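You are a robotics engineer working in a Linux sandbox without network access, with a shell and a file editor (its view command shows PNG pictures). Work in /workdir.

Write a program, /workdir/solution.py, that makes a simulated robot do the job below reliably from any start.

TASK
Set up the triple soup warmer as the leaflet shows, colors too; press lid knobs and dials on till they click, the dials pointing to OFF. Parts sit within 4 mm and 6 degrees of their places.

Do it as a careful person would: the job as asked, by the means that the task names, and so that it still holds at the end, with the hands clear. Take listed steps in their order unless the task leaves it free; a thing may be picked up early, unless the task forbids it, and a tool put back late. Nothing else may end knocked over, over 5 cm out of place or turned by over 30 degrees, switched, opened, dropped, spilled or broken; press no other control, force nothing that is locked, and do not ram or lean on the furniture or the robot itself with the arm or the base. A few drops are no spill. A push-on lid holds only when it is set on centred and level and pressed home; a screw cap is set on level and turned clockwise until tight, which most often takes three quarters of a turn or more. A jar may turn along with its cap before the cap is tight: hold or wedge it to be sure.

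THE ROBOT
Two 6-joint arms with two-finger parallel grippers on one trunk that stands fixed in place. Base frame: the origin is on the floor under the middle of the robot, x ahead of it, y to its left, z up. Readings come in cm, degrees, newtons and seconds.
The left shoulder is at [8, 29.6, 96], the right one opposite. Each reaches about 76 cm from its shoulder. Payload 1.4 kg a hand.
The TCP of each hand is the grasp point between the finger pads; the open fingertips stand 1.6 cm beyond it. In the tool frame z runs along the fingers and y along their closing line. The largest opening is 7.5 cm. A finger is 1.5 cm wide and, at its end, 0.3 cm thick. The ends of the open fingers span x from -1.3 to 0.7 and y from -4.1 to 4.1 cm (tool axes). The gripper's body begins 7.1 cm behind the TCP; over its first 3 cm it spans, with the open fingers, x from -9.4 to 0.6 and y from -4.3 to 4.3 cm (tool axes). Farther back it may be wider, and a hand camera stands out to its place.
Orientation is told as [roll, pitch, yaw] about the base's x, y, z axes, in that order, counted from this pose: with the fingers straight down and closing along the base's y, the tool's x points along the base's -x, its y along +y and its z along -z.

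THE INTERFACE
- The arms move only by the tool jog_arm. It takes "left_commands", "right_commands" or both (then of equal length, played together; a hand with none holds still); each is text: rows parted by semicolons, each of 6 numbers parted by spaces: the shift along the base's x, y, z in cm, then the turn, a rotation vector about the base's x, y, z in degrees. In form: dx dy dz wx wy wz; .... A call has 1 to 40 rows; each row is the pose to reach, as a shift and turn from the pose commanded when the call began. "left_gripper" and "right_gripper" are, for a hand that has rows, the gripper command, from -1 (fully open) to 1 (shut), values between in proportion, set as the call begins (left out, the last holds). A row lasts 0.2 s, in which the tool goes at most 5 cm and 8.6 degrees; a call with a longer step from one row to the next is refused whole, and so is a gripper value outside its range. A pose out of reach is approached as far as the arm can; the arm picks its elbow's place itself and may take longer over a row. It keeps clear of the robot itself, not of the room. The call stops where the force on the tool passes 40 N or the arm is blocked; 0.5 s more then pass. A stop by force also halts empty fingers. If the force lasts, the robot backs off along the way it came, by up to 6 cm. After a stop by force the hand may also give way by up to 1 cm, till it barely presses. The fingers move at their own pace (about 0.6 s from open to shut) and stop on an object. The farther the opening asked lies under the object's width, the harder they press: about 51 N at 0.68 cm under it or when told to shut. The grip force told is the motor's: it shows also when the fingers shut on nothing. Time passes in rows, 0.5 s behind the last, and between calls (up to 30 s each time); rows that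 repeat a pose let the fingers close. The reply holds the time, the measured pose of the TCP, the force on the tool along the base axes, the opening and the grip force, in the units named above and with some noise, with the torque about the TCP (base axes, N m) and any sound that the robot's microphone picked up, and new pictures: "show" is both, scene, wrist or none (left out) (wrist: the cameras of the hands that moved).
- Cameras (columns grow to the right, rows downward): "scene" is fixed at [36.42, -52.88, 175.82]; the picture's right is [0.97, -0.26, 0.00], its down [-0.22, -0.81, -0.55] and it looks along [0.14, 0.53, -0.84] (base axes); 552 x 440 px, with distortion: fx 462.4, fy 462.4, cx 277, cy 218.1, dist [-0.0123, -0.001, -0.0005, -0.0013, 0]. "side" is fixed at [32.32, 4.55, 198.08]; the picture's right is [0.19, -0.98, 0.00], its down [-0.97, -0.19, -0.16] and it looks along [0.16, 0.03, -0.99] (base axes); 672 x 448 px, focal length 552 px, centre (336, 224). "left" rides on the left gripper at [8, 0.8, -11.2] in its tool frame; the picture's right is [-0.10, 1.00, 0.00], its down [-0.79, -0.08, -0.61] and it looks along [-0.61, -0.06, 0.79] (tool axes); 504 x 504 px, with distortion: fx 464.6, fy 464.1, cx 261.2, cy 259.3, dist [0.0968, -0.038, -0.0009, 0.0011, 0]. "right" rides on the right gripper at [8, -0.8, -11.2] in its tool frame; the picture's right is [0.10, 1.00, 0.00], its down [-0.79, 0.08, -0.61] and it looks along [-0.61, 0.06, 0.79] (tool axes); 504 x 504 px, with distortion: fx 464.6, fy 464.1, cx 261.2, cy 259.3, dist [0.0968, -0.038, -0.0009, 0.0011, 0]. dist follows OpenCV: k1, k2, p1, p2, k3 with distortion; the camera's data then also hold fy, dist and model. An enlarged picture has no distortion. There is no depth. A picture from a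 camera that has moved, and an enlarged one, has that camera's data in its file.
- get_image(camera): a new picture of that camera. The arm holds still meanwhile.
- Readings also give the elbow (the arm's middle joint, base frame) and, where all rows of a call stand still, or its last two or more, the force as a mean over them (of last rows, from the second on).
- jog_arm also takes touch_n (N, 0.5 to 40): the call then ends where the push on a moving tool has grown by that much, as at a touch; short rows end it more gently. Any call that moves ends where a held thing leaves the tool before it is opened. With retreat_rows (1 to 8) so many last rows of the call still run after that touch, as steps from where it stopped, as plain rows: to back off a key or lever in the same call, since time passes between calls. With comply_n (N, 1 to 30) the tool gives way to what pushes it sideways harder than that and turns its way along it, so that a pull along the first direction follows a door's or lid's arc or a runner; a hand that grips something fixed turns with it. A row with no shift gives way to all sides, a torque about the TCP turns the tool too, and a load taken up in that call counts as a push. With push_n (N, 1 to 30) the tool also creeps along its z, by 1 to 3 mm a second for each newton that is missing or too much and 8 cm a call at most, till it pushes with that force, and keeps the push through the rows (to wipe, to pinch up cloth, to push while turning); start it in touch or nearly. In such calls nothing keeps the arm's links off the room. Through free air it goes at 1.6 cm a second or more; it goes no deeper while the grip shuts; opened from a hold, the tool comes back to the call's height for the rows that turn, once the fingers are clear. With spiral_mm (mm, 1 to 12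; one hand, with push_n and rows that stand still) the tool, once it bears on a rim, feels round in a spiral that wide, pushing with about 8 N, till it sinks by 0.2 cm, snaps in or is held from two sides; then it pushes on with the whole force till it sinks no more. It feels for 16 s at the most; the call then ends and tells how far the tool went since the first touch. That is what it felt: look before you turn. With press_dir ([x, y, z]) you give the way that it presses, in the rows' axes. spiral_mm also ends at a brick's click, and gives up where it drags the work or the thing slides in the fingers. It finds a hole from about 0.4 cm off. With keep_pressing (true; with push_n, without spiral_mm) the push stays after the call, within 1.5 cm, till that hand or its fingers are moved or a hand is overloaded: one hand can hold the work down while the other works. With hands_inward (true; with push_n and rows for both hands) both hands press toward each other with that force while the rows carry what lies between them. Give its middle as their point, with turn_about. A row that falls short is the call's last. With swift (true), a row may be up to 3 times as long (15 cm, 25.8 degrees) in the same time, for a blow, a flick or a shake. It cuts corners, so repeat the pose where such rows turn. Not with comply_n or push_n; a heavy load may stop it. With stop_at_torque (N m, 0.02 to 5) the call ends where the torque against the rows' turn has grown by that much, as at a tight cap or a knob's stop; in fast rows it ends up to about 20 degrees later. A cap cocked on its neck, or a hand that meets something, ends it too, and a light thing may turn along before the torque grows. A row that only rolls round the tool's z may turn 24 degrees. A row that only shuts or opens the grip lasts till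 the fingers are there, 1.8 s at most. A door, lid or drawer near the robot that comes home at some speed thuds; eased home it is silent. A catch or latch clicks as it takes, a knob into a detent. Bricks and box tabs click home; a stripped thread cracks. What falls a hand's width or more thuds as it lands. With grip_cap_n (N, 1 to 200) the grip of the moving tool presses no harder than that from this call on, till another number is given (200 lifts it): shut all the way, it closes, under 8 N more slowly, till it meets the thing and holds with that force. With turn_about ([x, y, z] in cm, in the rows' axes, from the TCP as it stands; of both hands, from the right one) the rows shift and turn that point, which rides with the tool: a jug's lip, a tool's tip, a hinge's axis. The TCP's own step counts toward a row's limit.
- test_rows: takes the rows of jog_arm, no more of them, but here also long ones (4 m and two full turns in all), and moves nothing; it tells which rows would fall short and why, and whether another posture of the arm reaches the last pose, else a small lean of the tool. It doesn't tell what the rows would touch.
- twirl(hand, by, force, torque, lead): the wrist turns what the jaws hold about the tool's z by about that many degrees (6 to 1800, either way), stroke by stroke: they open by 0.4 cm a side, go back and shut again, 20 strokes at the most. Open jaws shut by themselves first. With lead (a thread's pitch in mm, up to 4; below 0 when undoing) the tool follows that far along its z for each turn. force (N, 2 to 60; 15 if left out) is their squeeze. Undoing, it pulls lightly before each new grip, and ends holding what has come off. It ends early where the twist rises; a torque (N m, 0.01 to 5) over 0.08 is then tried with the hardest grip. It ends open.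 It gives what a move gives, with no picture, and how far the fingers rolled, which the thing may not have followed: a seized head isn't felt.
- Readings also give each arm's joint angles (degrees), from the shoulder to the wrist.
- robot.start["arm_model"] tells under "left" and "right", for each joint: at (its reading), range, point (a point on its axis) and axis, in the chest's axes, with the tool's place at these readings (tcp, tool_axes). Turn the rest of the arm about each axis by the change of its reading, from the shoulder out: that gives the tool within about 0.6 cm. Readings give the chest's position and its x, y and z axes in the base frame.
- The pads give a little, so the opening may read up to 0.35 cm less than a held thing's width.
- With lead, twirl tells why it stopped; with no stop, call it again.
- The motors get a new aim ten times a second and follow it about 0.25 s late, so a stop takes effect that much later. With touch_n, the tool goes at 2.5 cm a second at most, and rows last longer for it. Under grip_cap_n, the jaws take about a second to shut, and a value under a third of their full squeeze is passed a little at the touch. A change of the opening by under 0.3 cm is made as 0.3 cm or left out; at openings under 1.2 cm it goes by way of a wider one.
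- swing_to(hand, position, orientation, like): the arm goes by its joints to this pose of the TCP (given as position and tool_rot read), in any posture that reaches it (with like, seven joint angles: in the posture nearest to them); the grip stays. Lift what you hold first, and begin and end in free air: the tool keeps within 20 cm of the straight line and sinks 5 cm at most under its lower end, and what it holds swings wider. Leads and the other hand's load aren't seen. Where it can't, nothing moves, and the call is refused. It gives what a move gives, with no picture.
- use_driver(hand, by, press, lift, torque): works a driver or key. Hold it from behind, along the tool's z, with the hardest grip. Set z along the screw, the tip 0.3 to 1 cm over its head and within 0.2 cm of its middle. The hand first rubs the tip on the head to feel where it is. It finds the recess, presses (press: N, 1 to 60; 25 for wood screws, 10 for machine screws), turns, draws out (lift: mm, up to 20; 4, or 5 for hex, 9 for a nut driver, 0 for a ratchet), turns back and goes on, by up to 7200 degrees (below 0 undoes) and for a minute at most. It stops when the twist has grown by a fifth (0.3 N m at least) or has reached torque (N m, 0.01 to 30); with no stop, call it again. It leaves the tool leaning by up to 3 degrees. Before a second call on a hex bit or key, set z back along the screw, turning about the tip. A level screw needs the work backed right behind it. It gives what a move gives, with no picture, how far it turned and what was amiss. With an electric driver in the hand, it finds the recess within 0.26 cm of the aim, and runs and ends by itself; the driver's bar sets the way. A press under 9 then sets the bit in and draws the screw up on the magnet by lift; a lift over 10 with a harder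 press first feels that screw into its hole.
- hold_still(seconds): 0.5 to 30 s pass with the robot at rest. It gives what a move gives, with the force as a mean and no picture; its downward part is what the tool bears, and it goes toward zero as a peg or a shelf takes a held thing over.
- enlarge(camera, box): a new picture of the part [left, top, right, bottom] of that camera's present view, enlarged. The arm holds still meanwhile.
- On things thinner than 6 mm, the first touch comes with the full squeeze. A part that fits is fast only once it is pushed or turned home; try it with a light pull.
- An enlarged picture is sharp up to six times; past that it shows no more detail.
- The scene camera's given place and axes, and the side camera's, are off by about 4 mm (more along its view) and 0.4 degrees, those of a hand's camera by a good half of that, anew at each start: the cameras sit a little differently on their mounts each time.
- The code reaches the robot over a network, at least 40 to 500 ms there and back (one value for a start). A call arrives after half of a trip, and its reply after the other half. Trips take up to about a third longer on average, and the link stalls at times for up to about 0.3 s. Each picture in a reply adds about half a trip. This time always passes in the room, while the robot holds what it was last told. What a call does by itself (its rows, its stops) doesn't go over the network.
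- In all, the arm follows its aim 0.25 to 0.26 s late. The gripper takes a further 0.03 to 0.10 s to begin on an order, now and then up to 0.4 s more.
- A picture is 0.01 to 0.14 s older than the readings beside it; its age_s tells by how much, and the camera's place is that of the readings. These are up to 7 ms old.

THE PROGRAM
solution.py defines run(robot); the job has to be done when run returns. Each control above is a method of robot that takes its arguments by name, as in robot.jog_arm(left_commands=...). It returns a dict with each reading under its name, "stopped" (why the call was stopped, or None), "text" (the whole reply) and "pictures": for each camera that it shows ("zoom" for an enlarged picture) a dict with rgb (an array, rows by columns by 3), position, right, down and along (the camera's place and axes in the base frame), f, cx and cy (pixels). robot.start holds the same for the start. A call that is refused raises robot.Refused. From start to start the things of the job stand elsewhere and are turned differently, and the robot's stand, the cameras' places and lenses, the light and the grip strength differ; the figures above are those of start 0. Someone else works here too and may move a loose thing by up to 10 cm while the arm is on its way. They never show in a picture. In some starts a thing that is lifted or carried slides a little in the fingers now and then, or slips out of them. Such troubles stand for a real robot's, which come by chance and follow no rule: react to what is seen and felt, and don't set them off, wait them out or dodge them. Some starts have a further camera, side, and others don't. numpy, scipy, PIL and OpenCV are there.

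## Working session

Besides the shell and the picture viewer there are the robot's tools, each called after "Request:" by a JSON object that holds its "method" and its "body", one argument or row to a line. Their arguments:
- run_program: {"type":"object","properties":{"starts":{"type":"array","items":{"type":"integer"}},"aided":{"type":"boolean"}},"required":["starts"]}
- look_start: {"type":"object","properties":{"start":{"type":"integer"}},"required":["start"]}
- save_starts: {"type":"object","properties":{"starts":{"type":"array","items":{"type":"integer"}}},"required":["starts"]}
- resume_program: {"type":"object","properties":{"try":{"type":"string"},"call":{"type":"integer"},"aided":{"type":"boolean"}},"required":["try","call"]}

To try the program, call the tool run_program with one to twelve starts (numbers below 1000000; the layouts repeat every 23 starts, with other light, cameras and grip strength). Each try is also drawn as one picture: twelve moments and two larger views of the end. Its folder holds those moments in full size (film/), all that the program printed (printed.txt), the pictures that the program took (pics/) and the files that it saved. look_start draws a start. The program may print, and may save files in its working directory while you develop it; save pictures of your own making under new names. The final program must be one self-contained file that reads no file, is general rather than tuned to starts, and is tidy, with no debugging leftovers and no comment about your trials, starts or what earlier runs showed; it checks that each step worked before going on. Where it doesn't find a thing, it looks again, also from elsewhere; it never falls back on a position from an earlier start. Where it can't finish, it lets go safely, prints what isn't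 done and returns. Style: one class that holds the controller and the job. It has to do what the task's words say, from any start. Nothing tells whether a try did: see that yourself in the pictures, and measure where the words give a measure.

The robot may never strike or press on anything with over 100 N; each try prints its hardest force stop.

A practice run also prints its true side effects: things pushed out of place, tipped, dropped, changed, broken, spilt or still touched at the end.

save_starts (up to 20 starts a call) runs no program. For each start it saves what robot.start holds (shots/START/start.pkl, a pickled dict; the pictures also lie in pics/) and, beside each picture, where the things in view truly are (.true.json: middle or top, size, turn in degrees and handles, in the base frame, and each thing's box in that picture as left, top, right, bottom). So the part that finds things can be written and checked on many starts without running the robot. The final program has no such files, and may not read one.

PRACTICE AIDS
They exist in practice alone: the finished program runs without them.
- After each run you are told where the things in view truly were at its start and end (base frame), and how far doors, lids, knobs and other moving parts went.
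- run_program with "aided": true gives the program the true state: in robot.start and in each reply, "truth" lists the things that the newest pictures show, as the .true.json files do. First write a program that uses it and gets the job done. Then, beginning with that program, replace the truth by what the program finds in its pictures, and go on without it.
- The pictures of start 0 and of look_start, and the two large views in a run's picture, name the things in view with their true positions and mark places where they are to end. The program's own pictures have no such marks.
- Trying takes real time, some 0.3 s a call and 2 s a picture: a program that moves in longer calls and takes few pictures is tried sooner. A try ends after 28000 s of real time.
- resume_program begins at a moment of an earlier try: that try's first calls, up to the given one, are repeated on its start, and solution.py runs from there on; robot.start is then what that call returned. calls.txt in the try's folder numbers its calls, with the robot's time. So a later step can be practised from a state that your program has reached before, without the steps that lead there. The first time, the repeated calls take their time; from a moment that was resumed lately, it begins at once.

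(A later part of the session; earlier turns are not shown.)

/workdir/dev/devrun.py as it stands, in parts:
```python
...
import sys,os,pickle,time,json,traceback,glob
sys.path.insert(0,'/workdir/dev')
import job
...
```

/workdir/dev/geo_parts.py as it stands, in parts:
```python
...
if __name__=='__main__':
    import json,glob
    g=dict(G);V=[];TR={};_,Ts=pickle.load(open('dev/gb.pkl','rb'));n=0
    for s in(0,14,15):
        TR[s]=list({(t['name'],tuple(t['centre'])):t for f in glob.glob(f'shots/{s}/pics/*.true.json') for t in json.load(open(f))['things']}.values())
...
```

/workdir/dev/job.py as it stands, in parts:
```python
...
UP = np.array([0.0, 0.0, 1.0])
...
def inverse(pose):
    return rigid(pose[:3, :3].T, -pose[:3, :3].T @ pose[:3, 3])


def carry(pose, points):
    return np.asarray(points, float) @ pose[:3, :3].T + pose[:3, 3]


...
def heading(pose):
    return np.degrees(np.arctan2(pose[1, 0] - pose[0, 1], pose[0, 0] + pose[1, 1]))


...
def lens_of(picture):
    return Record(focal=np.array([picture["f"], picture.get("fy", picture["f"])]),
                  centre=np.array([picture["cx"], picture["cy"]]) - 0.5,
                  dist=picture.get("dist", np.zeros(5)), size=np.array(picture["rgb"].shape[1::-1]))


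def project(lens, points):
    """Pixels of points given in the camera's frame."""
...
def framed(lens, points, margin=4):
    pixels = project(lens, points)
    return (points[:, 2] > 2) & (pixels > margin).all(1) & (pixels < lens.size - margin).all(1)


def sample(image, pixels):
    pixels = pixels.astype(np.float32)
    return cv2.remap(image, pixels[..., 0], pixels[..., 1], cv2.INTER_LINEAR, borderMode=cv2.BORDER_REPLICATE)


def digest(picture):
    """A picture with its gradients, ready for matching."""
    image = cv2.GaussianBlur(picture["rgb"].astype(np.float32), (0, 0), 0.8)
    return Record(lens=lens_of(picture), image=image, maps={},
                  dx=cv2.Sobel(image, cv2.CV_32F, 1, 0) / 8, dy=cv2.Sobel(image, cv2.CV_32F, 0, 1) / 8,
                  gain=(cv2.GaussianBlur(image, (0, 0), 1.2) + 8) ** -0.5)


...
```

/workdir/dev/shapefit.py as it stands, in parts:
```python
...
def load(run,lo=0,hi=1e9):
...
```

```bash
cd /workdir; cat > dev/t_dial.py <<'E'
import sys,pickle,glob,re;sys.path.insert(0,'/workdir/dev')
from job import *
d='runs/'+sys.argv[1];y=float(sys.argv[2]);out=[]
for f in sorted(glob.glob(d+'/o/*.pkl')):
    o=pickle.load(open(f,'rb'));n=o['n']
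    D=[t for t in o['things'] if t[1]=='dial' and abs(t[2][1,3]-y)<1 and abs(t[2][2,3]-3.6)<.3]
    if not D: continue
    p=dict(o['pic']);fs=glob.glob(d+'/pics/%03d_*.png'%n)
    if not fs: continue
    p['rgb']=cv2.imread(fs[0]);L=lens_of(p);c=carry(inverse(o['eye']),[D[0][2][:3,3]+1.8*UP]);e=o['eye'][:3,3]-D[0][2][:3,3]
    sc=L.focal[0]*e[2]/(e@e)
    if not framed(L,c,20)[0] or sc<9: continue
    a,b=np.meshgrid(np.linspace(2.2,-2.2,150),np.linspace(2.2,-2.2,150))
    P=np.stack([b,a,0*a+1.82],-1).reshape(-1,3)+D[0][2][:3,3]
    im=sample(p['rgb'],project(L,carry(inverse(o['eye']),P)).reshape(150,150,2));im[:,75]=im[:,75]//2+np.array([0,127,0],np.uint8)
    cv2.putText(im,'%d %s %.1f'%(n,o['cam'][:2],heading(D[0][2])),(2,12),0,.4,(0,255,255),1);out.append(im)
out=out[::len(out)//40+1];out+=[out[0]*0]*(-len(out)%10)
cv2.imwrite('v/s.png',np.vstack([np.hstack(out[i:i+10]) for i in range(0,len(out),10)]))
E
python3 dev/t_dial.py 027_start58 -16.9
```

```text
(no output)
```

View /workdir/v/s.png

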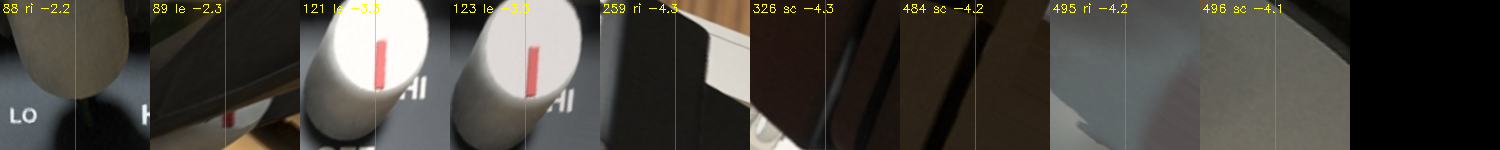

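```bash
cd /workdir; ls runs/027_start58/pics | grep png | sed -n '1,8p;50,62p' | tr '\n' ' '; echo; ls runs/027_start58/o | grep pkl | sed -n '1,8p;45,58p' | tr '\n' ' '; sed -n '86,92p' runs/027_start58/calls.txt | cut -c1-100
```

```text
000_left.png 000_right.png 000_scene.png 000_side.png 004_scene.png 005_side.png 008_left.png 012_right.png 139_left.png 144_left.png 146_left.png 148_left.png 156_left.png 157_zoom.png 159_left.png 162_left.png 166_left.png 168_left.png 170_left.png 177_left.png 178_zoom.png 
003.pkl 004.pkl 006.pkl 009.pkl 011.pkl 012.pkl 013.pkl 014.pkl 113.pkl 115.pkl 119.pkl 121.pkl 123.pkl 130.pkl 131.pkl 133.pkl 135.pkl 139.pkl 141.pkl 143.pkl 149.pkl 150.pkl 86 188.5 s jog_arm
87 190.4 s jog_arm
88 190.6 s get_image
89 191.5 s enlarge
90 198.6 s jog_arm
91 204.1 s jog_arm
92 204.3 s get_image
```

```bash
cd /workdir; cat runs/027_start58/pics/157_zoom.json | head -c 600; python3 - <<'E'
import re
s=open('/workdir/dev/t_dial.py').read()
s=s.replace("fs=glob.glob(d+'/pics/%03d_*.png'%n)","fs=[f[:-4]+'png' for f,j in J if np.allclose(j['position'],p['position'],atol=.006) and abs(j['cx']-p['cx'])<.06 and abs(j['cy']-p['cy'])<.06];fs.sort(key=lambda f:abs(int(f.split('/')[-1].split('_')[0])-n*top))")
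s=s.replace("for f in sorted","import json\nJ=[(f,json.load(open(f))) for f in glob.glob(d+'/pics/*.json') if 'true' not in f];top=max(int(f.split('/')[-1].split('_')[0]) for f,j in J)/int(sorted(glob.glob(d+'/o/*.pkl'))[-1][-7:-4])\nfor f in sorted",1)
open('/workdir/dev/t_dial.py','w').write(s)
E
python3 dev/t_dial.py 027_start58 -16.9
```

```text
{"position": [22.61, -40.03, 107.05], "right": [-0.7735, 0.6174, -0.1432], "down": [-0.0728, 0.1379, 0.9878], "along": [0.6295, 0.7745, -0.0617], "f": 1389.4, "cx": 110.9, "cy": 687.0, "age_s": 0.099}
```

View /workdir/v/s.png

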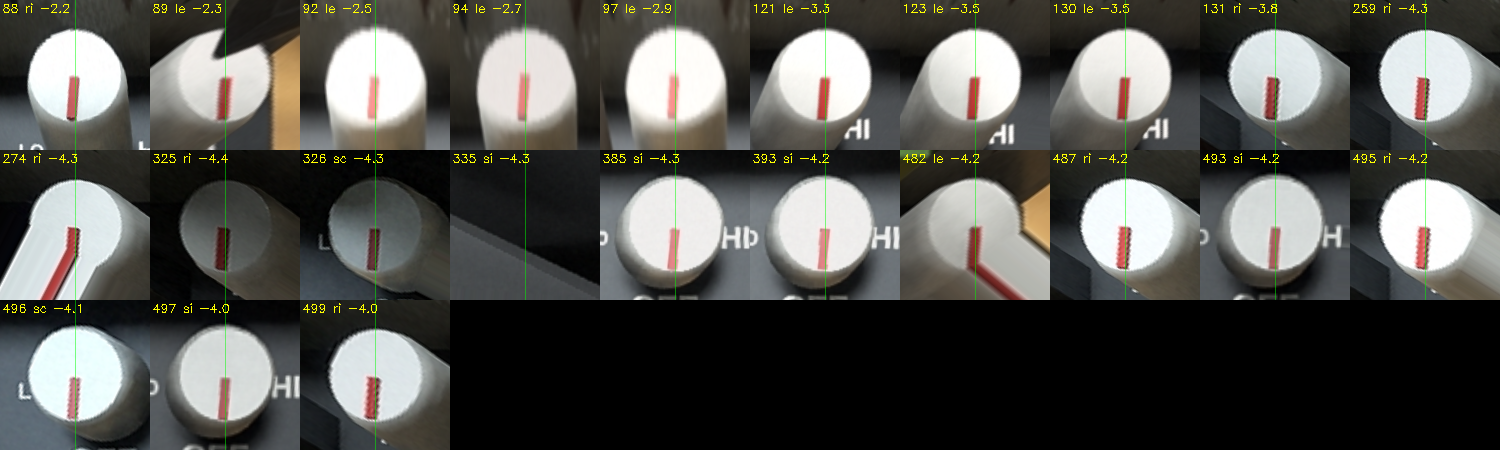

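```bash
cd /workdir; cat > dev/t_dial2.py <<'E'
import sys,pickle,glob,re,json;sys.path.insert(0,'/workdir/dev')
from job import *
def pics(d):
    J=[(f,json.load(open(f))) for f in glob.glob(d+'/pics/*.json') if 'true' not in f];F=sorted(glob.glob(d+'/o/*.pkl'))
    num=lambda f:int(f.split('/')[-1].split('_')[0]);top=max(num(f) for f,j in J)/int(F[-1][-7:-4])
    for f in F:
        o=pickle.load(open(f,'rb'));p=dict(o['pic'])
        fs=sorted([f[:-4]+'png' for f,j in J if np.allclose(j['position'],p['position'],atol=.006) and abs(j['cx']-p['cx'])<.06 and abs(j['cy']-p['cy'])<.06],key=lambda f:abs(num(f)-o['n']*top))
        if fs: o['file']=fs[0];yield o
def read(o,T):
    p=dict(o['pic']);p['rgb']=cv2.imread(o['file'])[...,::-1].copy();v=digest(p);S=inverse(o['eye'])@T
    e=inverse(S)[:3,3]-1.8*UP;sc=v.lens.focal[0]*e[2]/(e@e)
    x,y=np.linspace(-1.15,-.2,12),np.linspace(-.35,.35,29)
    P=np.array([(a,b,1.82) for a in x for b in y]);L=carry(S,P)
    if sc<5 or not framed(v.lens,L).all(): return None
    c=sample(v.image,project(v.lens,L)[None])[0];r=((c[:,0]-c[:,1])/(c[:,0]+c[:,1]+20)).reshape(12,29);r-=np.percentile(r,20)
    if r.max(1).min()<.06: return None
    w=np.maximum(r-.4*r.max(1,keepdims=True),0);m=w@y/w.sum(1)
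    return sc,np.degrees(np.mean(m[6:]*0+m[:6]/x[:6])),np.degrees(np.polyfit(x,m,1)[0])
if __name__=='__main__':
  for d in sorted(glob.glob('runs/'+sys.argv[1]+'*')):
    R={}
    for o in pics(d):
        if o['n']>135: break
        for i,(nm,k,T) in enumerate([t for t in o['things'] if t[1]=='dial']):
            if abs(T[0,3]+9.4)<1 and abs(heading(T))<8 and (r:=read(o,T)): R.setdefault(i,[]).append('%s%s%.0f:%.1f/%.1f/%.1f'%('H' if T[2,3]>4 else '',o['cam'][0],r[0],heading(T),heading(T)+r[1],heading(T)+r[2]))
    for i in R: print(d[-2:],i,' '.join(R[i][:10]))
E
python3 dev/t_dial2.py 027
```

```text
58 1 Hl14:1.4/3.3/2.4 Hl14:0.8/2.1/1.5 l17:1.6/2.3/1.5 r6:0.8/-3.2/1.7 l17:1.3/2.6/1.9 l17:1.8/3.0/1.8 r8:1.5/-1.9/2.4 l17:1.7/2.6/2.0 r8:1.5/-3.2/1.8 r6:1.3/-4.7/1.5
58 0 Hl15:-0.3/-0.8/-1.6 Hl15:-0.3/-0.8/-1.6 l17:2.6/1.8/-0.4 l13:2.4/1.5/-0.6 l13:2.4/2.0/-0.6 l13:2.2/1.7/-0.5 r11:2.2/-4.1/-0.5 r11:-5.1/-6.4/-0.9 l16:-3.2/-1.2/-0.6 l16:-2.5/-1.1/-0.6
58 2 Hr13:-0.1/-4.3/-3.6 Hr13:0.3/-4.1/-3.4 Hr13:-0.0/-4.5/-3.7 r16:-2.2/-4.7/-4.2 l9:-2.3/-2.1/-5.0 l10:-2.5/-3.9/-3.9 l8:-2.7/-4.1/-3.6 l10:-2.9/-4.5/-3.7 l16:-3.3/-3.4/-4.4 l15:-3.5/-3.7/-4.2
59 1 Hl9:-0.6/-1.2/-2.3 Hl9:-0.1/-0.3/-1.6 l13:0.0/0.1/-0.7 r7:-0.8/-3.8/-0.2 r6:-1.5/-5.1/-0.5 l16:-0.9/0.7/-0.6 l16:-0.7/0.5/-0.5 r8:-0.7/-3.9/-0.5 l16:-0.4/0.8/-0.5 r8:-0.4/-3.1/-0.3
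59 0 Hl14:-0.3/-0.8/-1.9 Hl15:-0.3/-0.8/-1.8 l16:-0.7/0.2/-0.8 l13:-0.2/0.8/-1.1 l13:-0.0/0.6/-1.1 r11:-0.0/-4.2/-0.4 r11:-0.0/-3.7/-0.7 l6:-0.1/-1.0/0.5 l15:-0.3/-1.1/-0.6 l15:-0.4/-1.1/-0.5
59 2 Hr11:0.2/0.2/0.3 Hr11:-0.0/-0.1/0.2 r14:0.3/0.3/0.4 l9:0.6/2.2/-0.1 l8:0.5/0.3/0.3 l6:0.5/0.5/0.0 l8:0.5/0.5/0.3 l14:0.6/1.0/0.1 l14:0.7/0.8/0.1 l15:0.7/0.8/-0.1
60 1 Hl14:-0.7/-1.2/-1.7 Hl14:-0.1/-0.4/-1.1 l16:0.0/0.1/-0.3 r7:0.0/-3.4/0.8 r6:-0.7/-4.4/1.3 l17:-0.4/0.2/-0.0 l17:-0.2/0.5/-0.2 l17:-0.0/0.2/0.2 r8:-0.0/-3.6/-0.4 r6:-0.3/-5.3/0.3
60 0 Hl14:-0.6/-1.8/-2.1 Hl14:-0.4/-1.2/-1.8 l16:-0.8/0.1/-0.8 l13:-0.2/1.1/-1.0 l13:0.0/0.8/-1.0 r11:0.0/-4.6/-0.3 l6:-0.0/-0.7/0.1 l16:-0.3/-1.4/-0.6 l15:-0.4/-1.2/-0.7 l16:-0.5/-1.1/-0.6
60 2 Hr10:0.4/0.5/0.9 Hr10:0.2/0.3/0.5 r14:-0.0/0.1/-0.0 l9:0.2/1.5/-0.7 l9:0.1/-0.1/-0.9 l7:0.1/0.2/0.7 l9:0.1/0.2/0.8 l15:0.2/0.8/0.2 l15:0.3/0.8/0.3 l15:0.4/0.9/0.1
61 1 Hl10:0.4/2.4/1.5 Hl11:0.6/2.7/1.5 l14:1.3/1.9/0.8 r6:0.5/-3.1/2.0 l17:0.9/1.9/1.2 l17:1.3/2.2/1.4 l17:1.5/2.2/1.3 r8:1.5/-1.9/1.6 r6:1.3/-2.1/2.5 l14:1.2/0.6/1.6
61 0 Hl14:-0.6/-1.3/-1.8 Hl14:-0.3/-1.0/-1.3 l16:-0.5/-0.1/-1.2 l13:-0.3/0.5/-1.2 l13:-0.2/0.1/-1.2 r11:-0.2/-6.4/-0.6 l16:-0.5/-1.9/-0.9 l16:-0.6/-1.3/-1.0 l16:-0.8/-2.0/-0.8 r8:-0.9/-3.9/-0.3
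61 2 Hr11:0.1/0.7/0.6 Hr11:0.3/0.8/0.7 r14:-0.1/-0.1/-0.2 l9:0.1/1.4/-0.3 l9:0.3/0.5/-0.6 l7:0.2/0.2/-0.6 l9:0.2/0.4/-0.4 l15:0.3/0.6/-0.3 l15:0.4/0.5/-0.4 l15:0.4/0.9/-0.2
62 1 Hl11:-0.5/-0.5/-1.6 Hl11:-0.1/0.1/-1.2 l14:0.5/0.6/-0.2 r7:-0.9/-5.3/-0.1 r6:-1.5/-5.1/0.8 l17:-0.9/0.4/0.3 l17:-0.5/0.7/0.2 l17:-0.1/1.0/0.5 r8:-0.1/-4.2/0.6 r6:-0.4/-5.3/0.4
62 0 Hl15:-1.1/-2.2/-2.5 Hl15:0.1/-0.9/-1.6 l17:-0.2/0.3/-0.9 l13:0.4/0.8/-0.7 l13:0.5/0.9/-0.9 l7:0.5/1.6/-12.2 l6:0.5/1.9/0.3 l16:0.2/-0.8/-0.9 l16:-0.1/-0.9/-0.7 l16:-0.3/-1.5/-0.7
62 2 Hr11:0.3/0.3/0.2 Hr11:-0.2/-0.3/-0.2 r15:-0.1/-0.1/0.2 l9:0.5/2.4/-0.7 l9:0.4/0.4/-0.2 l7:0.4/0.4/-0.3 l8:0.3/0.0/-0.7 l7:0.3/2.2/-2.3 l15:0.4/1.0/0.1 l15:0.5/0.9/0.1
63 1 Hl11:-0.2/-0.3/-2.3 Hl11:-0.4/-0.6/-2.0 l15:-0.3/-0.4/-1.2 r9:-0.3/-4.2/-0.2 l7:0.1/2.3/-1.6 l7:0.4/3.2/-1.0 r10:-0.5/-4.6/-0.7 l7:0.1/4.7/-1.2 l13:0.2/1.2/-0.9 l13:0.4/1.4/-0.9
63 0 Hl15:-0.1/-0.3/-1.5 Hl15:-0.2/-0.6/-1.4 l17:-0.2/0.4/-0.9 l17:-0.4/-0.1/-1.0 l17:-0.3/0.1/-0.7 l17:-0.2/0.1/-0.7 r8:-0.4/-3.7/-0.8 r6:-0.5/-4.3/-0.2
63 2 Hr12:-0.1/-0.4/0.3 Hr12:-0.0/-0.0/0.7 r15:0.2/0.2/0.2 l9:0.6/2.3/0.0 l9:0.7/0.9/0.6 l7:0.7/1.2/0.1 l8:0.9/1.5/0.4 l16:1.0/1.4/0.5 l16:0.9/1.1/0.3 l16:1.0/1.5/0.4
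64 1 Hl10:-0.5/-1.2/-2.2 Hl10:0.1/-0.4/-1.3 l14:-0.3/-0.4/-0.8 r7:-1.5/-5.1/-0.5 l15:-0.8/0.5/-0.7 l16:-0.6/0.6/-0.6 l16:-0.5/0.4/-0.7 r8:-0.8/-4.8/-1.2 l15:-0.6/0.4/-0.7 r8:-0.8/-5.3/-1.1
64 0 r7:-1.9/-3.5/-1.0 l11:-1.9/0.4/-2.6 l13:-1.1/-0.3/-1.7 l13:-0.9/-0.7/-1.8 r11:-0.9/-2.2/-1.6 r11:-0.9/-3.4/-1.9 r11:-0.9/-3.4/-1.4 r11:-0.9/-3.2/-1.4 l6:-1.0/-2.1/-0.2
64 2 Hr12:0.2/0.2/0.2 Hr12:-0.2/-0.3/-0.2 r15:0.0/0.0/0.3 l9:0.4/2.1/-0.5 l8:0.1/-0.7/-0.7 l6:0.0/-0.3/-0.6 l8:-0.0/-0.5/-0.8
65 1 Hl13:-0.3/-1.0/-1.2 Hl13:-0.4/-0.9/-1.1 l16:-0.4/-0.4/-0.8 r8:-1.1/-3.9/-0.1 l8:-0.8/1.9/-1.2 r10:-1.4/-4.6/-0.6 l13:-1.0/1.2/-0.8 l13:-0.7/0.6/-0.8 r11:-0.7/-5.2/-0.9 r11:-0.7/-5.2/-0.9
65 0 Hl16:-0.6/-1.6/-1.8 Hl16:0.1/-0.7/-0.9 l18:-0.0/0.7/-0.5 l16:-0.1/0.1/-0.4 l18:0.0/0.7/-0.5 r8:-0.2/-3.8/-0.1 l18:-0.2/0.2/-0.3 r8:-0.4/-3.9/-0.4 r6:-0.5/-5.1/0.4
65 2 Hr12:0.0/0.7/0.5 Hr12:0.3/0.7/0.7 r15:0.4/0.4/-0.2 l9:0.6/2.1/-0.3 l10:0.6/0.5/0.2 l8:0.6/1.0/0.1 l9:0.7/0.6/0.0 l16:0.7/0.9/0.2 l16:0.7/1.0/0.2 l16:0.9/1.1/0.3
66 1 Hl12:-0.4/-1.6/-1.7 Hl12:-0.5/-1.2/-1.5 l15:0.1/0.1/-0.4 r8:-0.6/-3.4/0.3 l7:-0.3/2.8/-0.9 l6:0.1/3.4/-0.7 r10:-0.6/-3.6/-0.3 l7:-0.3/2.8/-0.5 l13:-0.1/1.1/-0.5 l17:-0.2/-0.9/-0.3
66 0 Hl14:-0.3/-0.4/-1.9 Hl14:-0.3/-0.8/-1.9 l17:0.3/0.7/-0.5 r6:-0.4/-4.7/-0.6 l17:-0.3/0.4/-0.7 l17:-0.2/0.1/-0.7 l17:-0.1/0.5/-0.7 r8:-0.1/-5.2/-0.8
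66 2 Hr13:0.0/-0.3/0.4 Hr13:0.1/-0.0/0.5 r16:0.2/0.1/0.2 l8:0.5/1.6/-0.4 l6:0.6/1.7/-0.5 l7:0.6/-1.3/-4.4 l16:0.7/1.0/0.3 l15:0.8/1.3/0.3 l16:0.8/1.1/0.1 r11:0.7/-0.6/0.5
67 1 Hl11:-0.5/-1.1/-1.6 Hl11:-0.8/-1.1/-1.5 l15:-0.2/-0.2/-0.5 r9:-1.0/-3.5/0.2 l8:-0.6/2.8/-0.7 r10:-1.3/-4.6/-0.3 l13:-0.8/1.8/-0.4 l13:-0.4/1.2/-0.3 r11:-0.4/-2.0/-0.6 r11:-0.4/-1.5/-0.6
67 0 Hl15:-1.0/-2.2/-2.9 Hl15:-0.5/-1.5/-1.9 l17:0.1/0.8/-0.4 l16:-0.0/0.2/-0.5 l17:0.1/0.7/-0.6 r8:0.1/-1.4/0.4 l17:0.0/0.6/-0.3 r8:0.0/-0.4/0.6 r6:-0.1/-3.6/1.3 l14:-0.2/-1.5/-0.6
67 2 Hr13:0.1/0.1/-0.1 Hr13:0.1/0.1/-0.2 r16:0.1/0.1/-0.1 l9:0.3/1.7/-0.0 l10:0.3/0.5/0.1 l8:0.4/0.8/0.1 l9:0.5/0.9/-0.5 l16:0.4/0.6/0.1 l15:0.4/0.6/0.2 l16:0.6/0.8/0.1
68 1 Hl12:-0.1/-0.6/-1.8 Hl12:-0.4/-1.0/-2.2 l15:-0.2/-0.1/-0.8 r9:-0.7/-2.8/0.0 l7:-0.3/2.8/-1.7 l6:0.1/4.4/-1.1 s16:-0.3/-1.2/-0.8 l7:0.1/4.2/-0.9 l13:0.2/1.3/-0.9 l13:0.2/0.9/-0.8
68 0 Hl14:-0.3/-0.5/-2.2 Hl14:-0.4/-0.8/-2.2 l17:-0.3/-0.0/-1.1 l17:-0.4/-0.2/-1.2 l17:-0.5/-0.1/-1.0 l17:-0.3/0.4/-0.7 r8:-0.3/-5.7/-0.9 r6:-0.4/-4.2/-0.2
68 2 Hr12:-0.0/0.4/-0.1 Hr12:-0.1/0.1/-0.2 r15:-0.2/-0.2/-0.1 l9:0.1/2.0/-0.7 l9:0.1/0.2/-0.4 l7:0.1/0.2/-0.6 l8:0.1/0.2/-0.1 l15:0.2/0.5/-0.5 l15:0.2/0.6/-0.4 l15:0.3/0.7/-0.2
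69 1 Hl12:-0.0/0.3/-0.8 Hl12:-0.1/0.2/-0.8 l15:-0.0/0.0/-0.5 r7:-1.0/-4.6/-0.4 r6:-1.6/-5.0/0.5 l17:-1.0/1.0/-0.1 l17:-0.7/0.8/-0.1 l17:-0.4/0.7/-0.2 r8:-0.4/-3.3/-0.1 r6:-0.6/-4.5/0.2
69 0 Hl15:-0.8/-1.6/-2.3 Hl15:-0.4/-1.0/-1.6 l18:0.2/0.8/-0.4 l13:0.5/1.9/-0.5 l13:0.8/1.5/-0.6 r11:0.7/-4.2/-0.1 l16:0.4/-0.8/-0.2 l16:0.2/-0.9/-0.3 l17:0.1/-0.9/-0.4 r8:-0.0/-3.3/0.3
69 2 Hr11:0.9/1.2/1.5 Hr11:0.5/0.9/1.2 r15:0.3/0.4/0.2 l9:0.8/2.9/0.1 l10:0.8/0.8/0.2 l8:0.9/1.3/0.3 l9:1.0/1.7/0.6 l16:1.0/0.8/0.2 l16:1.0/0.6/0.4 l16:1.0/1.1/0.5
```

```bash
cd /workdir; ls; wc -l src/*.py; cat dev/mk.sh; cat dev/ed.py; cat dev/build.py
```

```text
dev
pics
runs
shots
solution.py
src
src_v1
src_v2
start0
v
  248 src/a_geometry.py
  178 src/b_kit.py
  252 src/c_helpers.py
  307 src/d_estimate.py
  186 src/e_motion.py
  578 src/f_job.py
 1749 total
#!/bin/bash
# usage: mk.sh "resume='009*/ck_20.pkl',stop='marker'"
cd /workdir && python3 dev/build.py && cat > solution.py <<F
import sys
sys.path.insert(0,'/workdir/dev')
import devrun
def run(robot): devrun.main(robot,$1)
F
python3 -c "import sys;sys.path.insert(0,'dev');import devrun"
def sub(f,a,b):
    f='/workdir/'+f;s=open(f).read(); assert s.count(a)==1,(f,a,s.count(a)); open(f,'w').write(s.replace(a,b))
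def cut(f,a,b,new):
    """replace from start marker a up to (not including) marker b (None: end)"""
    f='/workdir/'+f;s=open(f).read(); assert s.count(a)==1,(f,a,s.count(a));i=s.index(a);j=len(s) if b is None else s.index(b,i+1);open(f,'w').write(s[:i]+new+s[j:])
A,K,H,D,M,F=('src/'+n for n in('a_geometry.py','b_kit.py','c_helpers.py','d_estimate.py','e_motion.py','f_job.py'))
import glob
def build():
    s=''.join(open(f).read() for f in sorted(glob.glob('/workdir/src/*.py')))
    open('/workdir/dev/job.py','w').write(s);return s
if __name__=='__main__': build()
```

```bash
cd /workdir; cat src/a_geometry.py src/b_kit.py
```

```text
"""Set up the triple soup warmer with two soft arms.

Every thing, camera and hand is a frame in one Kalman filter. Pictures correct the
frames by matching edge models, so the hands' pose errors are learnt on the way.
Each part is then looked at, gripped, measured in the hand, aligned over its seat,
set down or pressed home, and checked. Units are cm, degrees and newtons.
"""
from contextlib import suppress
from functools import cache
from types import SimpleNamespace as Record

import cv2
import numpy as np
from scipy.optimize import linear_sum_assignment
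from scipy.spatial import ConvexHull
from scipy.spatial.transform import Rotation

# ---------------------------------------------------------------- rigid motions

DOWN = np.diag([-1.0, 1.0, -1.0])
UP = np.array([0.0, 0.0, 1.0])


def turn(vector):
    return Rotation.from_rotvec(vector, degrees=True).as_matrix()


def turn_vector(matrix):
    return Rotation.from_matrix(matrix).as_rotvec(degrees=True)


def rigid(rotation=np.eye(3), position=(0, 0, 0)):
    pose = np.eye(4)
    pose[:3, :3], pose[:3, 3] = rotation, position
    return pose


def at(x=0.0, y=0.0, z=0.0, yaw=0.0):
    return rigid(turn([0, 0, yaw]), (x, y, z))


def inverse(pose):
    return rigid(pose[:3, :3].T, -pose[:3, :3].T @ pose[:3, 3])


def carry(pose, points):
    return np.asarray(points, float) @ pose[:3, :3].T + pose[:3, 3]


def screw(twist, pivot=np.zeros(3)):
    """The motion that turns about the pivot by twist[3:] and shifts it by twist[:3]."""
    rotation = turn(twist[3:])
    return rigid(rotation, pivot + twist[:3] - rotation @ pivot)


def between(start, end):
    """The twist about the start's origin that leads from one pose to the other."""
    return np.r_[end[:3, 3] - start[:3, 3], turn_vector(end[:3, :3] @ start[:3, :3].T)]


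def lever(arm):
    """Maps a twist about some point to the same twist about that point plus arm."""
    matrix = np.eye(6)
    matrix[:3, 3:] = np.radians(np.cross(np.eye(3), arm)).T
    return matrix


def in_world(pose):
    """Maps a twist in a frame's own axes to one in world axes about the world's origin."""
    return lever(-pose[:3, 3]) @ np.kron(np.eye(2), pose[:3, :3])


def heading(pose):
    return np.degrees(np.arctan2(pose[1, 0] - pose[0, 1], pose[0, 0] + pose[1, 1]))


def lean(pose):
    return np.degrees(np.arccos(np.clip(pose[2, 2], -1, 1)))


def levelled(pose):
    return at(*pose[:3, 3], heading(pose))


def steadied(pose):
    return levelled(pose) if lean(pose) < 4 else pose


def wrap(angle, period=360):
    return (angle + period / 2) % period - period / 2


def unit(vectors):
    return vectors / (np.linalg.norm(vectors, axis=-1, keepdims=True) + 1e-12)


def pointing(azimuth, tilt):
    """Tool axes with level jaws and the fingers tilted from straight down toward azimuth."""
    return turn([0, 0, azimuth]) @ turn([0, -tilt, 0]) @ DOWN


# ---------------------------------------------------------------- edge and solid models

SAMPLE_STEP = 0.08


def edge(centres, tangents, radius=0.0, slope=0.0):
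    """Edge samples: sharp ones, or with a radius the two outlines of a round surface."""
    count = len(centres)
    rank = (np.arange(count) * 0.618034 + 0.3) % 1
    sides = (1, -1) if np.any(radius) else (1,)
    return np.vstack([np.c_[centres, unit(np.broadcast_to(tangents, (count, 3))),
                            np.broadcast_to(radius, count), np.full(count, slope),
                            np.full(count, side), rank] for side in sides])


def spread_along(length):
    count = max(2, int(length / SAMPLE_STEP))
    return (np.arange(count) + 1.0) / (count + 1)


def line(*corners, radius=0.0):
    corners = np.array(corners, float)
    return np.vstack([edge(a + np.outer(spread_along(np.linalg.norm(b - a)), b - a), b - a, radius)
                      for a, b in zip(corners, corners[1:])])


def ring(radius, z, x=0.0, y=0.0):
    angle = 2 * np.pi * spread_along(2 * np.pi * radius)
    cos, sin = np.cos(angle), np.sin(angle)
    return edge(np.c_[x + radius * cos, y + radius * sin, z + 0 * cos], np.c_[-sin, cos, 0 * cos])


def flank(low, high, x=0.0, y=0.0):
    """The outlines of an upright cone between two (radius, z) rings."""
    (r0, z0), (r1, z1) = low, high
    length = np.hypot(r1 - r0, z1 - z0)
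    share, slope = spread_along(length), (r0 - r1) / length
    radius = (r0 + share * (r1 - r0)) * length / (z1 - z0)
    z = z0 + share * (z1 - z0) - slope * radius
    return edge(np.c_[x + 0 * z, y + 0 * z, z], UP, radius, slope)


def rim(half_x, half_y, z, x=0.0, y=0.0):
    signs = ((-1, -1), (1, -1), (1, 1), (-1, 1), (-1, -1))
    return line(*[(x + i * half_x, y + j * half_y, z) for i, j in signs])


def posts(half_x, half_y, z0, z1, x=0.0, y=0.0):
    return np.vstack([line((x + i * half_x, y + j * half_y, z0), (x + i * half_x, y + j * half_y, z1))
                      for i in (-1, 1) for j in (-1, 1)])


def block(half_x, half_y, z0, z1, x=0.0, y=0.0):
    return np.array([(x + i * half_x, y + j * half_y, z) for i in (-1, 1) for j in (-1, 1) for z in (z0, z1)])


def drum(*profile, x=0.0, y=0.0, sides=16):
    angle = np.arange(sides) * 2 * np.pi / sides
    return np.vstack([np.c_[x + r * np.cos(angle), y + r * np.sin(angle), z + 0 * angle] for r, z in profile])


def beam(start, end, radius):
    corners = np.vstack([np.eye(3), -np.eye(3), unit(block(1, 1, -1, 1))]) * radius
    return np.vstack([start + corners, end + corners])


def solid(corners):
    """A convex solid as its planes, with a ball round it."""
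    planes = np.unique(ConvexHull(corners).equations.round(5), axis=0)
    centre = corners.mean(0)
    return Record(planes=planes, centre=centre, size=np.linalg.norm(corners - centre, axis=1).max())


def skin(corners, step):
    """Points on the surface of a convex solid, about one step apart."""
    points = []
    for triangle in corners[ConvexHull(corners).simplices]:
        n = int(np.linalg.norm(triangle - np.roll(triangle, 1, 0), axis=1).max() / step) + 1
        points += [np.dot((i, j, n - i - j), triangle) / n for i in range(n + 1) for j in range(n + 1 - i)]
    points = np.vstack([corners, points])
    return points[np.unique(np.round(points / step), axis=0, return_index=True)[1]]


def shape(edges, bodies, open_bodies=(), step=1.0):
    """A thing's edges, the solids that hide what lies behind it, and those and the points that can collide."""
    solids = [solid(body) for body in bodies]
    return Record(edges=np.vstack(edges), solids=solids, bulk=solids + [solid(body) for body in open_bodies],
                  cloud=np.vstack([skin(body, step) for body in [*bodies, *open_bodies]]))


def placed(solids, pose):
    back = inverse(pose)
    return [Record(planes=s.planes @ back, centre=carry(pose, s.centre), size=s.size) for s in solids]


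def gaps(solids, poses, cloud, enough=3.0):
    """The least distance of a cloud of points from each solid (rows) at each of its poses (columns)."""
    points = (cloud @ poses[:, :3, :3].transpose(0, 2, 1) + poses[:, None, :3, 3]).reshape(-1, 3)
    squares, least = (points ** 2).sum(1), np.full((len(solids), len(poses)), enough)
    for row, s in zip(least, solids):
        near = np.flatnonzero(squares - 2 * points @ s.centre < (s.size + enough) ** 2 - s.centre @ s.centre)
        np.minimum.at(row, near // len(cloud), (points[near] @ s.planes[:, :3].T + s.planes[:, 3]).max(1))
    return least


def hidden(solids, points, eye):
    """Which points lie behind a solid as seen from the eye."""
    rays = eye - points
    directions = unit(rays)
    covered = np.zeros(len(points), bool)
    for s in solids:
        offset = s.centre - eye
        near = np.flatnonzero(~covered & (offset @ offset - (directions @ offset) ** 2 < s.size ** 2))
        if len(near):
            height = points[near] @ s.planes[:, :3].T + s.planes[:, 3] + 0.03
            rate = rays[near] @ s.planes[:, :3].T
            cross = -height / np.where(np.abs(rate) < 1e-9, 1e-9, rate)
            enter = np.where(rate <= -1e-9, cross, 0).max(1)
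            leave = np.where(rate > -1e-9, cross, 1).min(1)
            covered[near] = np.maximum(enter, 0) < np.minimum(leave, 1)
    return covered


def heights(solids, points, floor):
    """The highest surface of the solids, or the floor, at each (x, y)."""
    highest = np.full(len(points), floor)
    for s in solids:
        rise = np.where(np.abs(s.planes[:, 2]) < 1e-6, 1e-6, s.planes[:, 2])
        z = -(points @ s.planes[:, :2].T + s.planes[:, 3]) / rise
        top = z[:, rise > 0].min(1)
        highest = np.where(top > z[:, rise < 0].max(1), np.maximum(highest, top), highest)
    return highest


def outline(edges, eye):
    """Where edge samples appear from the eye: points, their outward normals, and which exist."""
    centre, axis, radius, slope, side = edges[:, :3], edges[:, 3:6], edges[:, 6], edges[:, 7], edges[:, 8]
    distance = np.linalg.norm(eye - centre, axis=1)
    sight = (eye - centre) / distance[:, None]
    across = unit(np.cross(axis, sight))
    toward = np.cross(across, axis)
    facing = (toward * sight).sum(1)
    a = (radius / distance - slope * (axis * sight).sum(1)) / np.maximum(facing, 1e-6)
    b = 1 - slope ** 2 - a ** 2
    normal = slope[:, None] * axis + a[:, None] * toward + (side * np.sqrt(np.abs(b)))[:, None] * across
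    return centre + radius[:, None] * normal, normal, np.where(b > 0.05, facing, 0)


# ---------------------------------------------------------------- the kit, as measured

TABLE, TRAY, LEDGE, DECK = 74.0, 0.8, 3.6, 7.2
BAYS = (13.5, 0.0, -13.5)
SLOT, PIN, SOCKET, CUP_RING = (-9.5, 3.2), (-9.4, -3.4), (7.17, 0.0), (9.03, -6.77)


def warmer_shape():
    edges = [rim(6.5, 21.5, DECK), posts(6.5, 21.5, LEDGE, DECK),
             line((-6.6, -21.45, 3.57), (-12.2, -21.45, 3.57), (-12.2, 21.45, 3.57), (-6.6, 21.45, 3.57)),
             ring(2.55, 5.32, *CUP_RING), ring(2.28, 5.32, *CUP_RING), ring(2.55, 2.03, *CUP_RING),
             flank((2.55, 2.03), (2.55, 5.32), *CUP_RING)]
    bodies = [block(6.5, 21.5, 0, DECK), block(2.9, 21.5, 0, LEDGE, -9.4),
              drum((2.55, 2.03), (2.55, 5.32), x=CUP_RING[0], y=CUP_RING[1])]
    for y in BAYS:
        slot, pin, socket = ((px, py + y) for px, py in (SLOT, PIN, SOCKET))
        edges += [ring(5.215, DECK, 0, y), flank((0.29, LEDGE), (0.29, 4.68), *pin),
                  rim(0.68, 2.67, 4.72, *slot), rim(0.455, 2.46, 4.72, *slot), posts(0.68, 2.67, LEDGE, 4.72, *slot),
                  rim(0.64, 1.555, 7.17, *socket), posts(0.64, 1.555, 4.5, 7.17, *socket)]
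        bodies += [block(0.68, 2.67, LEDGE, 4.72, *slot), block(0.2, 0.2, LEDGE, 4.8, *pin),
                   block(0.64, 1.555, 4.5, 7.17, *socket)]
    return shape(edges, bodies, step=6)


def tray_shape(half_x, half_y, holders=()):
    edges, bodies = [rim(half_x - 0.06, half_y - 0.06, TRAY - 0.06)], [block(half_x, half_y, 0, TRAY)]
    for y, hx, hy, top in holders:
        edges += [rim(hx, hy, top, 0, y), posts(hx, hy, TRAY, top, 0, y)]
        bodies.append(block(hx, hy, TRAY, top, 0, y))
    return shape(edges, bodies, step=6)


def dial_shape():
    return shape([ring(1.365, 1.8), ring(1.495, 0), flank((1.495, 0.05), (1.495, 1.6))],
                 [drum((1.495, 0), (1.495, 1.6), (1.365, 1.8))])


def knob_shape():
    return shape([ring(1.405, 2.14), ring(0.88, 0), flank((0.86, 0), (0.98, 0.61)),
                  flank((0.98, 0.61), (1.36, 1.29)), flank((1.36, 1.29), (1.405, 2.14))],
                 [drum((0.86, 0), (0.98, 0.61)), drum((0.98, 0.61), (1.36, 1.29), (1.405, 2.14), (0.6, 2.36))])


def marker_shape():
    return shape([rim(0.285, 2.285, 3.79), rim(0.285, 2.285, 0.01), posts(0.285, 2.285, 0, 3.8)],
                 [block(0.28, 2.29, 0, 3.8)])


def rest_shape():
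    half = [(2.0, 3.6), (2.0, 6.9), (1.907, 7.3), (1.57, 7.76), (1.01, 7.93)]
    loop = half + [(-y, z) for y, z in half[::-1]]
    edges = [line(*[(x, y, z) for y, z in loop], radius=0.152) for x in (-0.657, 0.657)]
    edges += [rim(0.856, 2.36, 3.53), rim(0.856, 2.36, 2.29), posts(0.856, 2.36, 2.4, 3.4),
              rim(0.278, 1.185, 0), posts(0.278, 1.185, 0, 2.2)]
    return shape(edges, [block(0.856, 2.36, 2.29, 3.53), block(0.278, 1.185, 0, 2.29)],
                 [np.array([(x, 1.08 * y, z + 0.15) for y, z in loop for x in (-0.83, 0.83)])])


def cup_shape():
    return shape([ring(2.02, 7.95), ring(1.895, 7.98), ring(2.02, 0), flank((2.035, 0), (2.035, 8))],
                 [drum((2.03, 0), (2.03, 7.95))])


def crock_shape():
    return shape([ring(5.615, 7.16), ring(4.68, 7.16), ring(5.645, 6.3), ring(4.7, 0.33),
                  flank((4.68, 0.5), (5.05, 6.3))],
                 [drum((4.63, 0), (5.0, 6.33), sides=24), drum((5.64, 6.33), (5.62, 7.17), sides=24)])


def lid_shape():
    return shape([ring(5.2, 0.975), ring(5.2, 0.73), ring(4.09, 1.08), ring(0.895, 2.83), ring(0.895, 1.85),
                  flank((0.895, 1.85), (0.895, 2.83)), flank((0.38, 2.83), (0.38, 3.85))],
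                 [drum((5.2, 0.73), (5.2, 0.975), sides=24), drum((0.895, 1.85), (0.895, 2.83)),
                  block(0.25, 0.25, 2.83, 4)], [drum((4.4, 0), (4.1, 1.1), (1, 1.8))])


def finger_shape(side):
    """One finger, with its pad in the plane y = 0 and its back toward side."""
    back = [(x, side * y, z) for x, y, z in ((0.65, 0.32, 1.35), (0.73, 0.5, 0), (0.79, 0.61, -1),
                                             (0.84, 0.86, -2), (0.93, 1.41, -3.5))]
    front = [(x, side * 0.06, z) for x, z in ((-0.72, 1.35), (-1.91, 0), (-3.14, -2), (-4.1, -3.5))]
    sections = [[(near, 0, z), (near, side * thick, z), (far, 0, z), (far, side * thin, z)]
                for z, near, far, thick, thin in ((1.6, 0.65, -0.45, 0.28, 0.25), (0, 0.7, -1.88, 0.48, 0.35),
                                                  (-1.5, 0.8, -2.8, 0.7, 0.45), (-5.6, 1, -5.4, 2.4, 1))]
    return shape([line(*back), line(*front)],
                 [np.vstack(sections[:3]), np.vstack(sections[2:]), block(5, 1.4, -7.1, -5.6, -4.4, side * 1.4)])


def camera_bodies(mount):
    return [carry(mount, block(1, 1, -1, 1)), beam(np.array([-2, 0, -12.3]), mount[:3, 3], 0.5)]


HAND_BODIES = [block(5, 4.3, -10.1, -6.2, -4.4), drum((3, -20), (3, -10), x=-4.4, sides=8)]
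HAND_SOLIDS = [solid(body) for body in HAND_BODIES]
FINGERS = finger_shape(1), finger_shape(-1)
SHAPES = dict(warmer=warmer_shape(), tray=tray_shape(14, 13.5),
              rack=tray_shape(3.5, 21, [(y, 0.52, 2.69, 1.95) for y in (-3.5, -10.5, -17.5)]
                              + [(y, 0.66, 1.52, 2.95) for y in (3.5, 10.5, 17.5)]),
              dial=dial_shape(), knob=knob_shape(), marker=marker_shape(), rest=rest_shape(),
              cup=cup_shape(), crock=crock_shape(), lid=lid_shape())

# The boards of the kit: their shape, the side of the warmer to search first, and the parts that they bring.
BOARDS = {
    "warmer": ("warmer", None, []),
    "crock tray": ("tray", (-6, 40), [("crock", 7.2, -6.8), ("crock", -7.2, 6.8), ("crock", 7.2, 6.8),
                                      ("cup", -7.2, -6.8)]),
    "lid tray": ("tray", (-6, -38), [("lid", -7.2, -6.8), ("lid", 7.2, 6.8), ("lid", 7.2, -6.8)]
                 + [(kind, x, 11 - 4.8 * i) for kind, x in (("dial", -10.5), ("knob", -4.5)) for i in range(3)]),
    "rack": ("rack", (-18, 0), [("rest", 0, y) for y in (17.5, 10.5, 3.5)]
             + [("marker", 0, y) for y in (-3.5, -10.5, -17.5)]),
}

# The leaflet's steps in their order, each with its seats from left to right, and the colours in that order.
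LEAFLET = {
    "dial": [(PIN[0], PIN[1] + y, LEDGE) for y in BAYS],
    "marker": [(SLOT[0], SLOT[1] + y, LEDGE) for y in BAYS],
    "rest": [(SOCKET[0], y, 5.0) for y in BAYS],
    "cup": [(*CUP_RING, 2.5)],
    "crock": [(0, y, 1.6) for y in BAYS],
    "lid": [(0, 0, 6.44)] * 3,
    "knob": [(0, 0, 2.83)] * 3,
}
STACKED_ON = {"lid": "crock", "knob": "lid"}
SIDES, COLOURS, TINTS = ("left", "middle", "right"), ("cream", "red", "green"), (0.05, 0.42, -0.11)
MOST_TRIES, MOST_MOVES = 6, 70


def leaflet_seats():
    seats = []
    for kind, spots in LEAFLET.items():
        lower = [seat for seat in seats if seat.kind == STACKED_ON.get(kind)] or [None] * 3
        seats += [Record(name=f"{side} {kind}" if len(spots) > 1 else kind, kind=kind, pose=at(*spot), bay=bay,
                         colour=colour, below=below, part=None)
                  for spot, side, colour, bay, below in zip(spots, SIDES, COLOURS, BAYS, lower)]
    return seats


HOLLOWS = dict(warmer=[((0, y, 1.6), 5.2) for y in BAYS], crock=[((0, 0, 0.5), 4.68)])
COLOURED = dict(marker=np.array([(x, y, z) for x, z in ((-0.3, 3.4), (0, 3.82), (0.3, 3.4)) for y in np.linspace(-1.9, 1.9, 12)]),
                crock=drum((5.15, 7.2), (5.68, 6.75)))

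# The offsets at which a seat may lie from where it is believed to be, and which of them a try at each would catch.
MISSES = np.mgrid[-0.6:0.61:0.05, -0.6:0.61:0.05].reshape(2, -1).T
CATCHES = np.linalg.norm(MISSES[:, None] - MISSES, axis=2) < 0.17


def handling(width, opening, tips, entry, play=0.1, drops=(0.1,), grips=((0, 0, 0),), weight=0.1, symmetry=0,
             flat=False, press=False, falls=(90, 180), shy=0.0):
    """How a kind of part is handled.

    width, opening: between the pads, holding and coming down; tips: height of the fingertips on the part;
    grips: the pads' places ahead of and beside its axis, and their skew; entry, play: the depth of its seat and how
    well it must be lined up; drops: heights to let go at; symmetry: the turn after which it looks the same (0 if
    round); flat: it is gripped square and can't stand alone; falls: how far it is tipped when it has fallen;
    shy: how far the pads then stay back from its axis, to keep the fingertips off the ground.
    """
    return Record(**locals())


HANDLING = dict(
    dial=handling(3.0, 4.6, 0.4, 1.25, symmetry=360, press=True),
    marker=handling(4.6, 6.2, 1.9, 1.15, symmetry=360, flat=True, falls=(90,), shy=0.8),
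    rest=handling(4.35, 6.0, 5.5, 2.17, 0.1, (0.1, 0.6, 1.1, 1.5), ((0.35, 0, 0), (-0.25, 0, 18.2), (-0.25, 0, -18.2)),
                  symmetry=180, flat=True, falls=(90,), shy=0.45),
    cup=handling(4.07, 5.3, 6.7, 2.8, 0.13, (0.2, 0.7, 1.2, 1.7), ((-0.15, 0, 0),), weight=0.85),
    crock=handling(1.15, 2.6, 5.9, 5.6, 0.2, (0.15,), ((0, -5.15, 0), (0, 5.15, 0)), weight=3.3, falls=(81, 180)),
    lid=handling(1.8, 3.8, 1.95, 0.75, 0.14, weight=1.2, falls=(148,)),
    knob=handling(2.8, 4.4, 0.7, 1.2, press=True, falls=(80, 180), shy=0.3),
)

# Space to keep out of, and where the hands wait and look from, as position, then azimuth and tilt.
ROOM = [solid(block(45, 70, 50, TABLE, 81.5, 18)), solid(block(60, 10, 50, 150, 50, -62))]
LEAFLET_SPACE = solid(np.array([(x, y, z) for x, z in ((13, 0), (25, 35), (45, 35), (45, 0)) for y in (-30, 30)]))
WITHIN_BOTH_REACHES = np.array([30, 10])
PARKS = dict(left=((34, 42, 104), (-30, 38)), right=((31, -29, 104), (48, 45)))
OUTLOOKS = [("left", (44, 18, 98), (-10, 5)), ("right", (44, -16, 95), (15, 5)), ("left", (46, 50, 99), (25, 10)),
            ("left", (40, 28, 100), (0, 5)), ("left", (40, 6, 100), (-25, 5)), ("right", (42, -4, 98), (45, 15))]
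```

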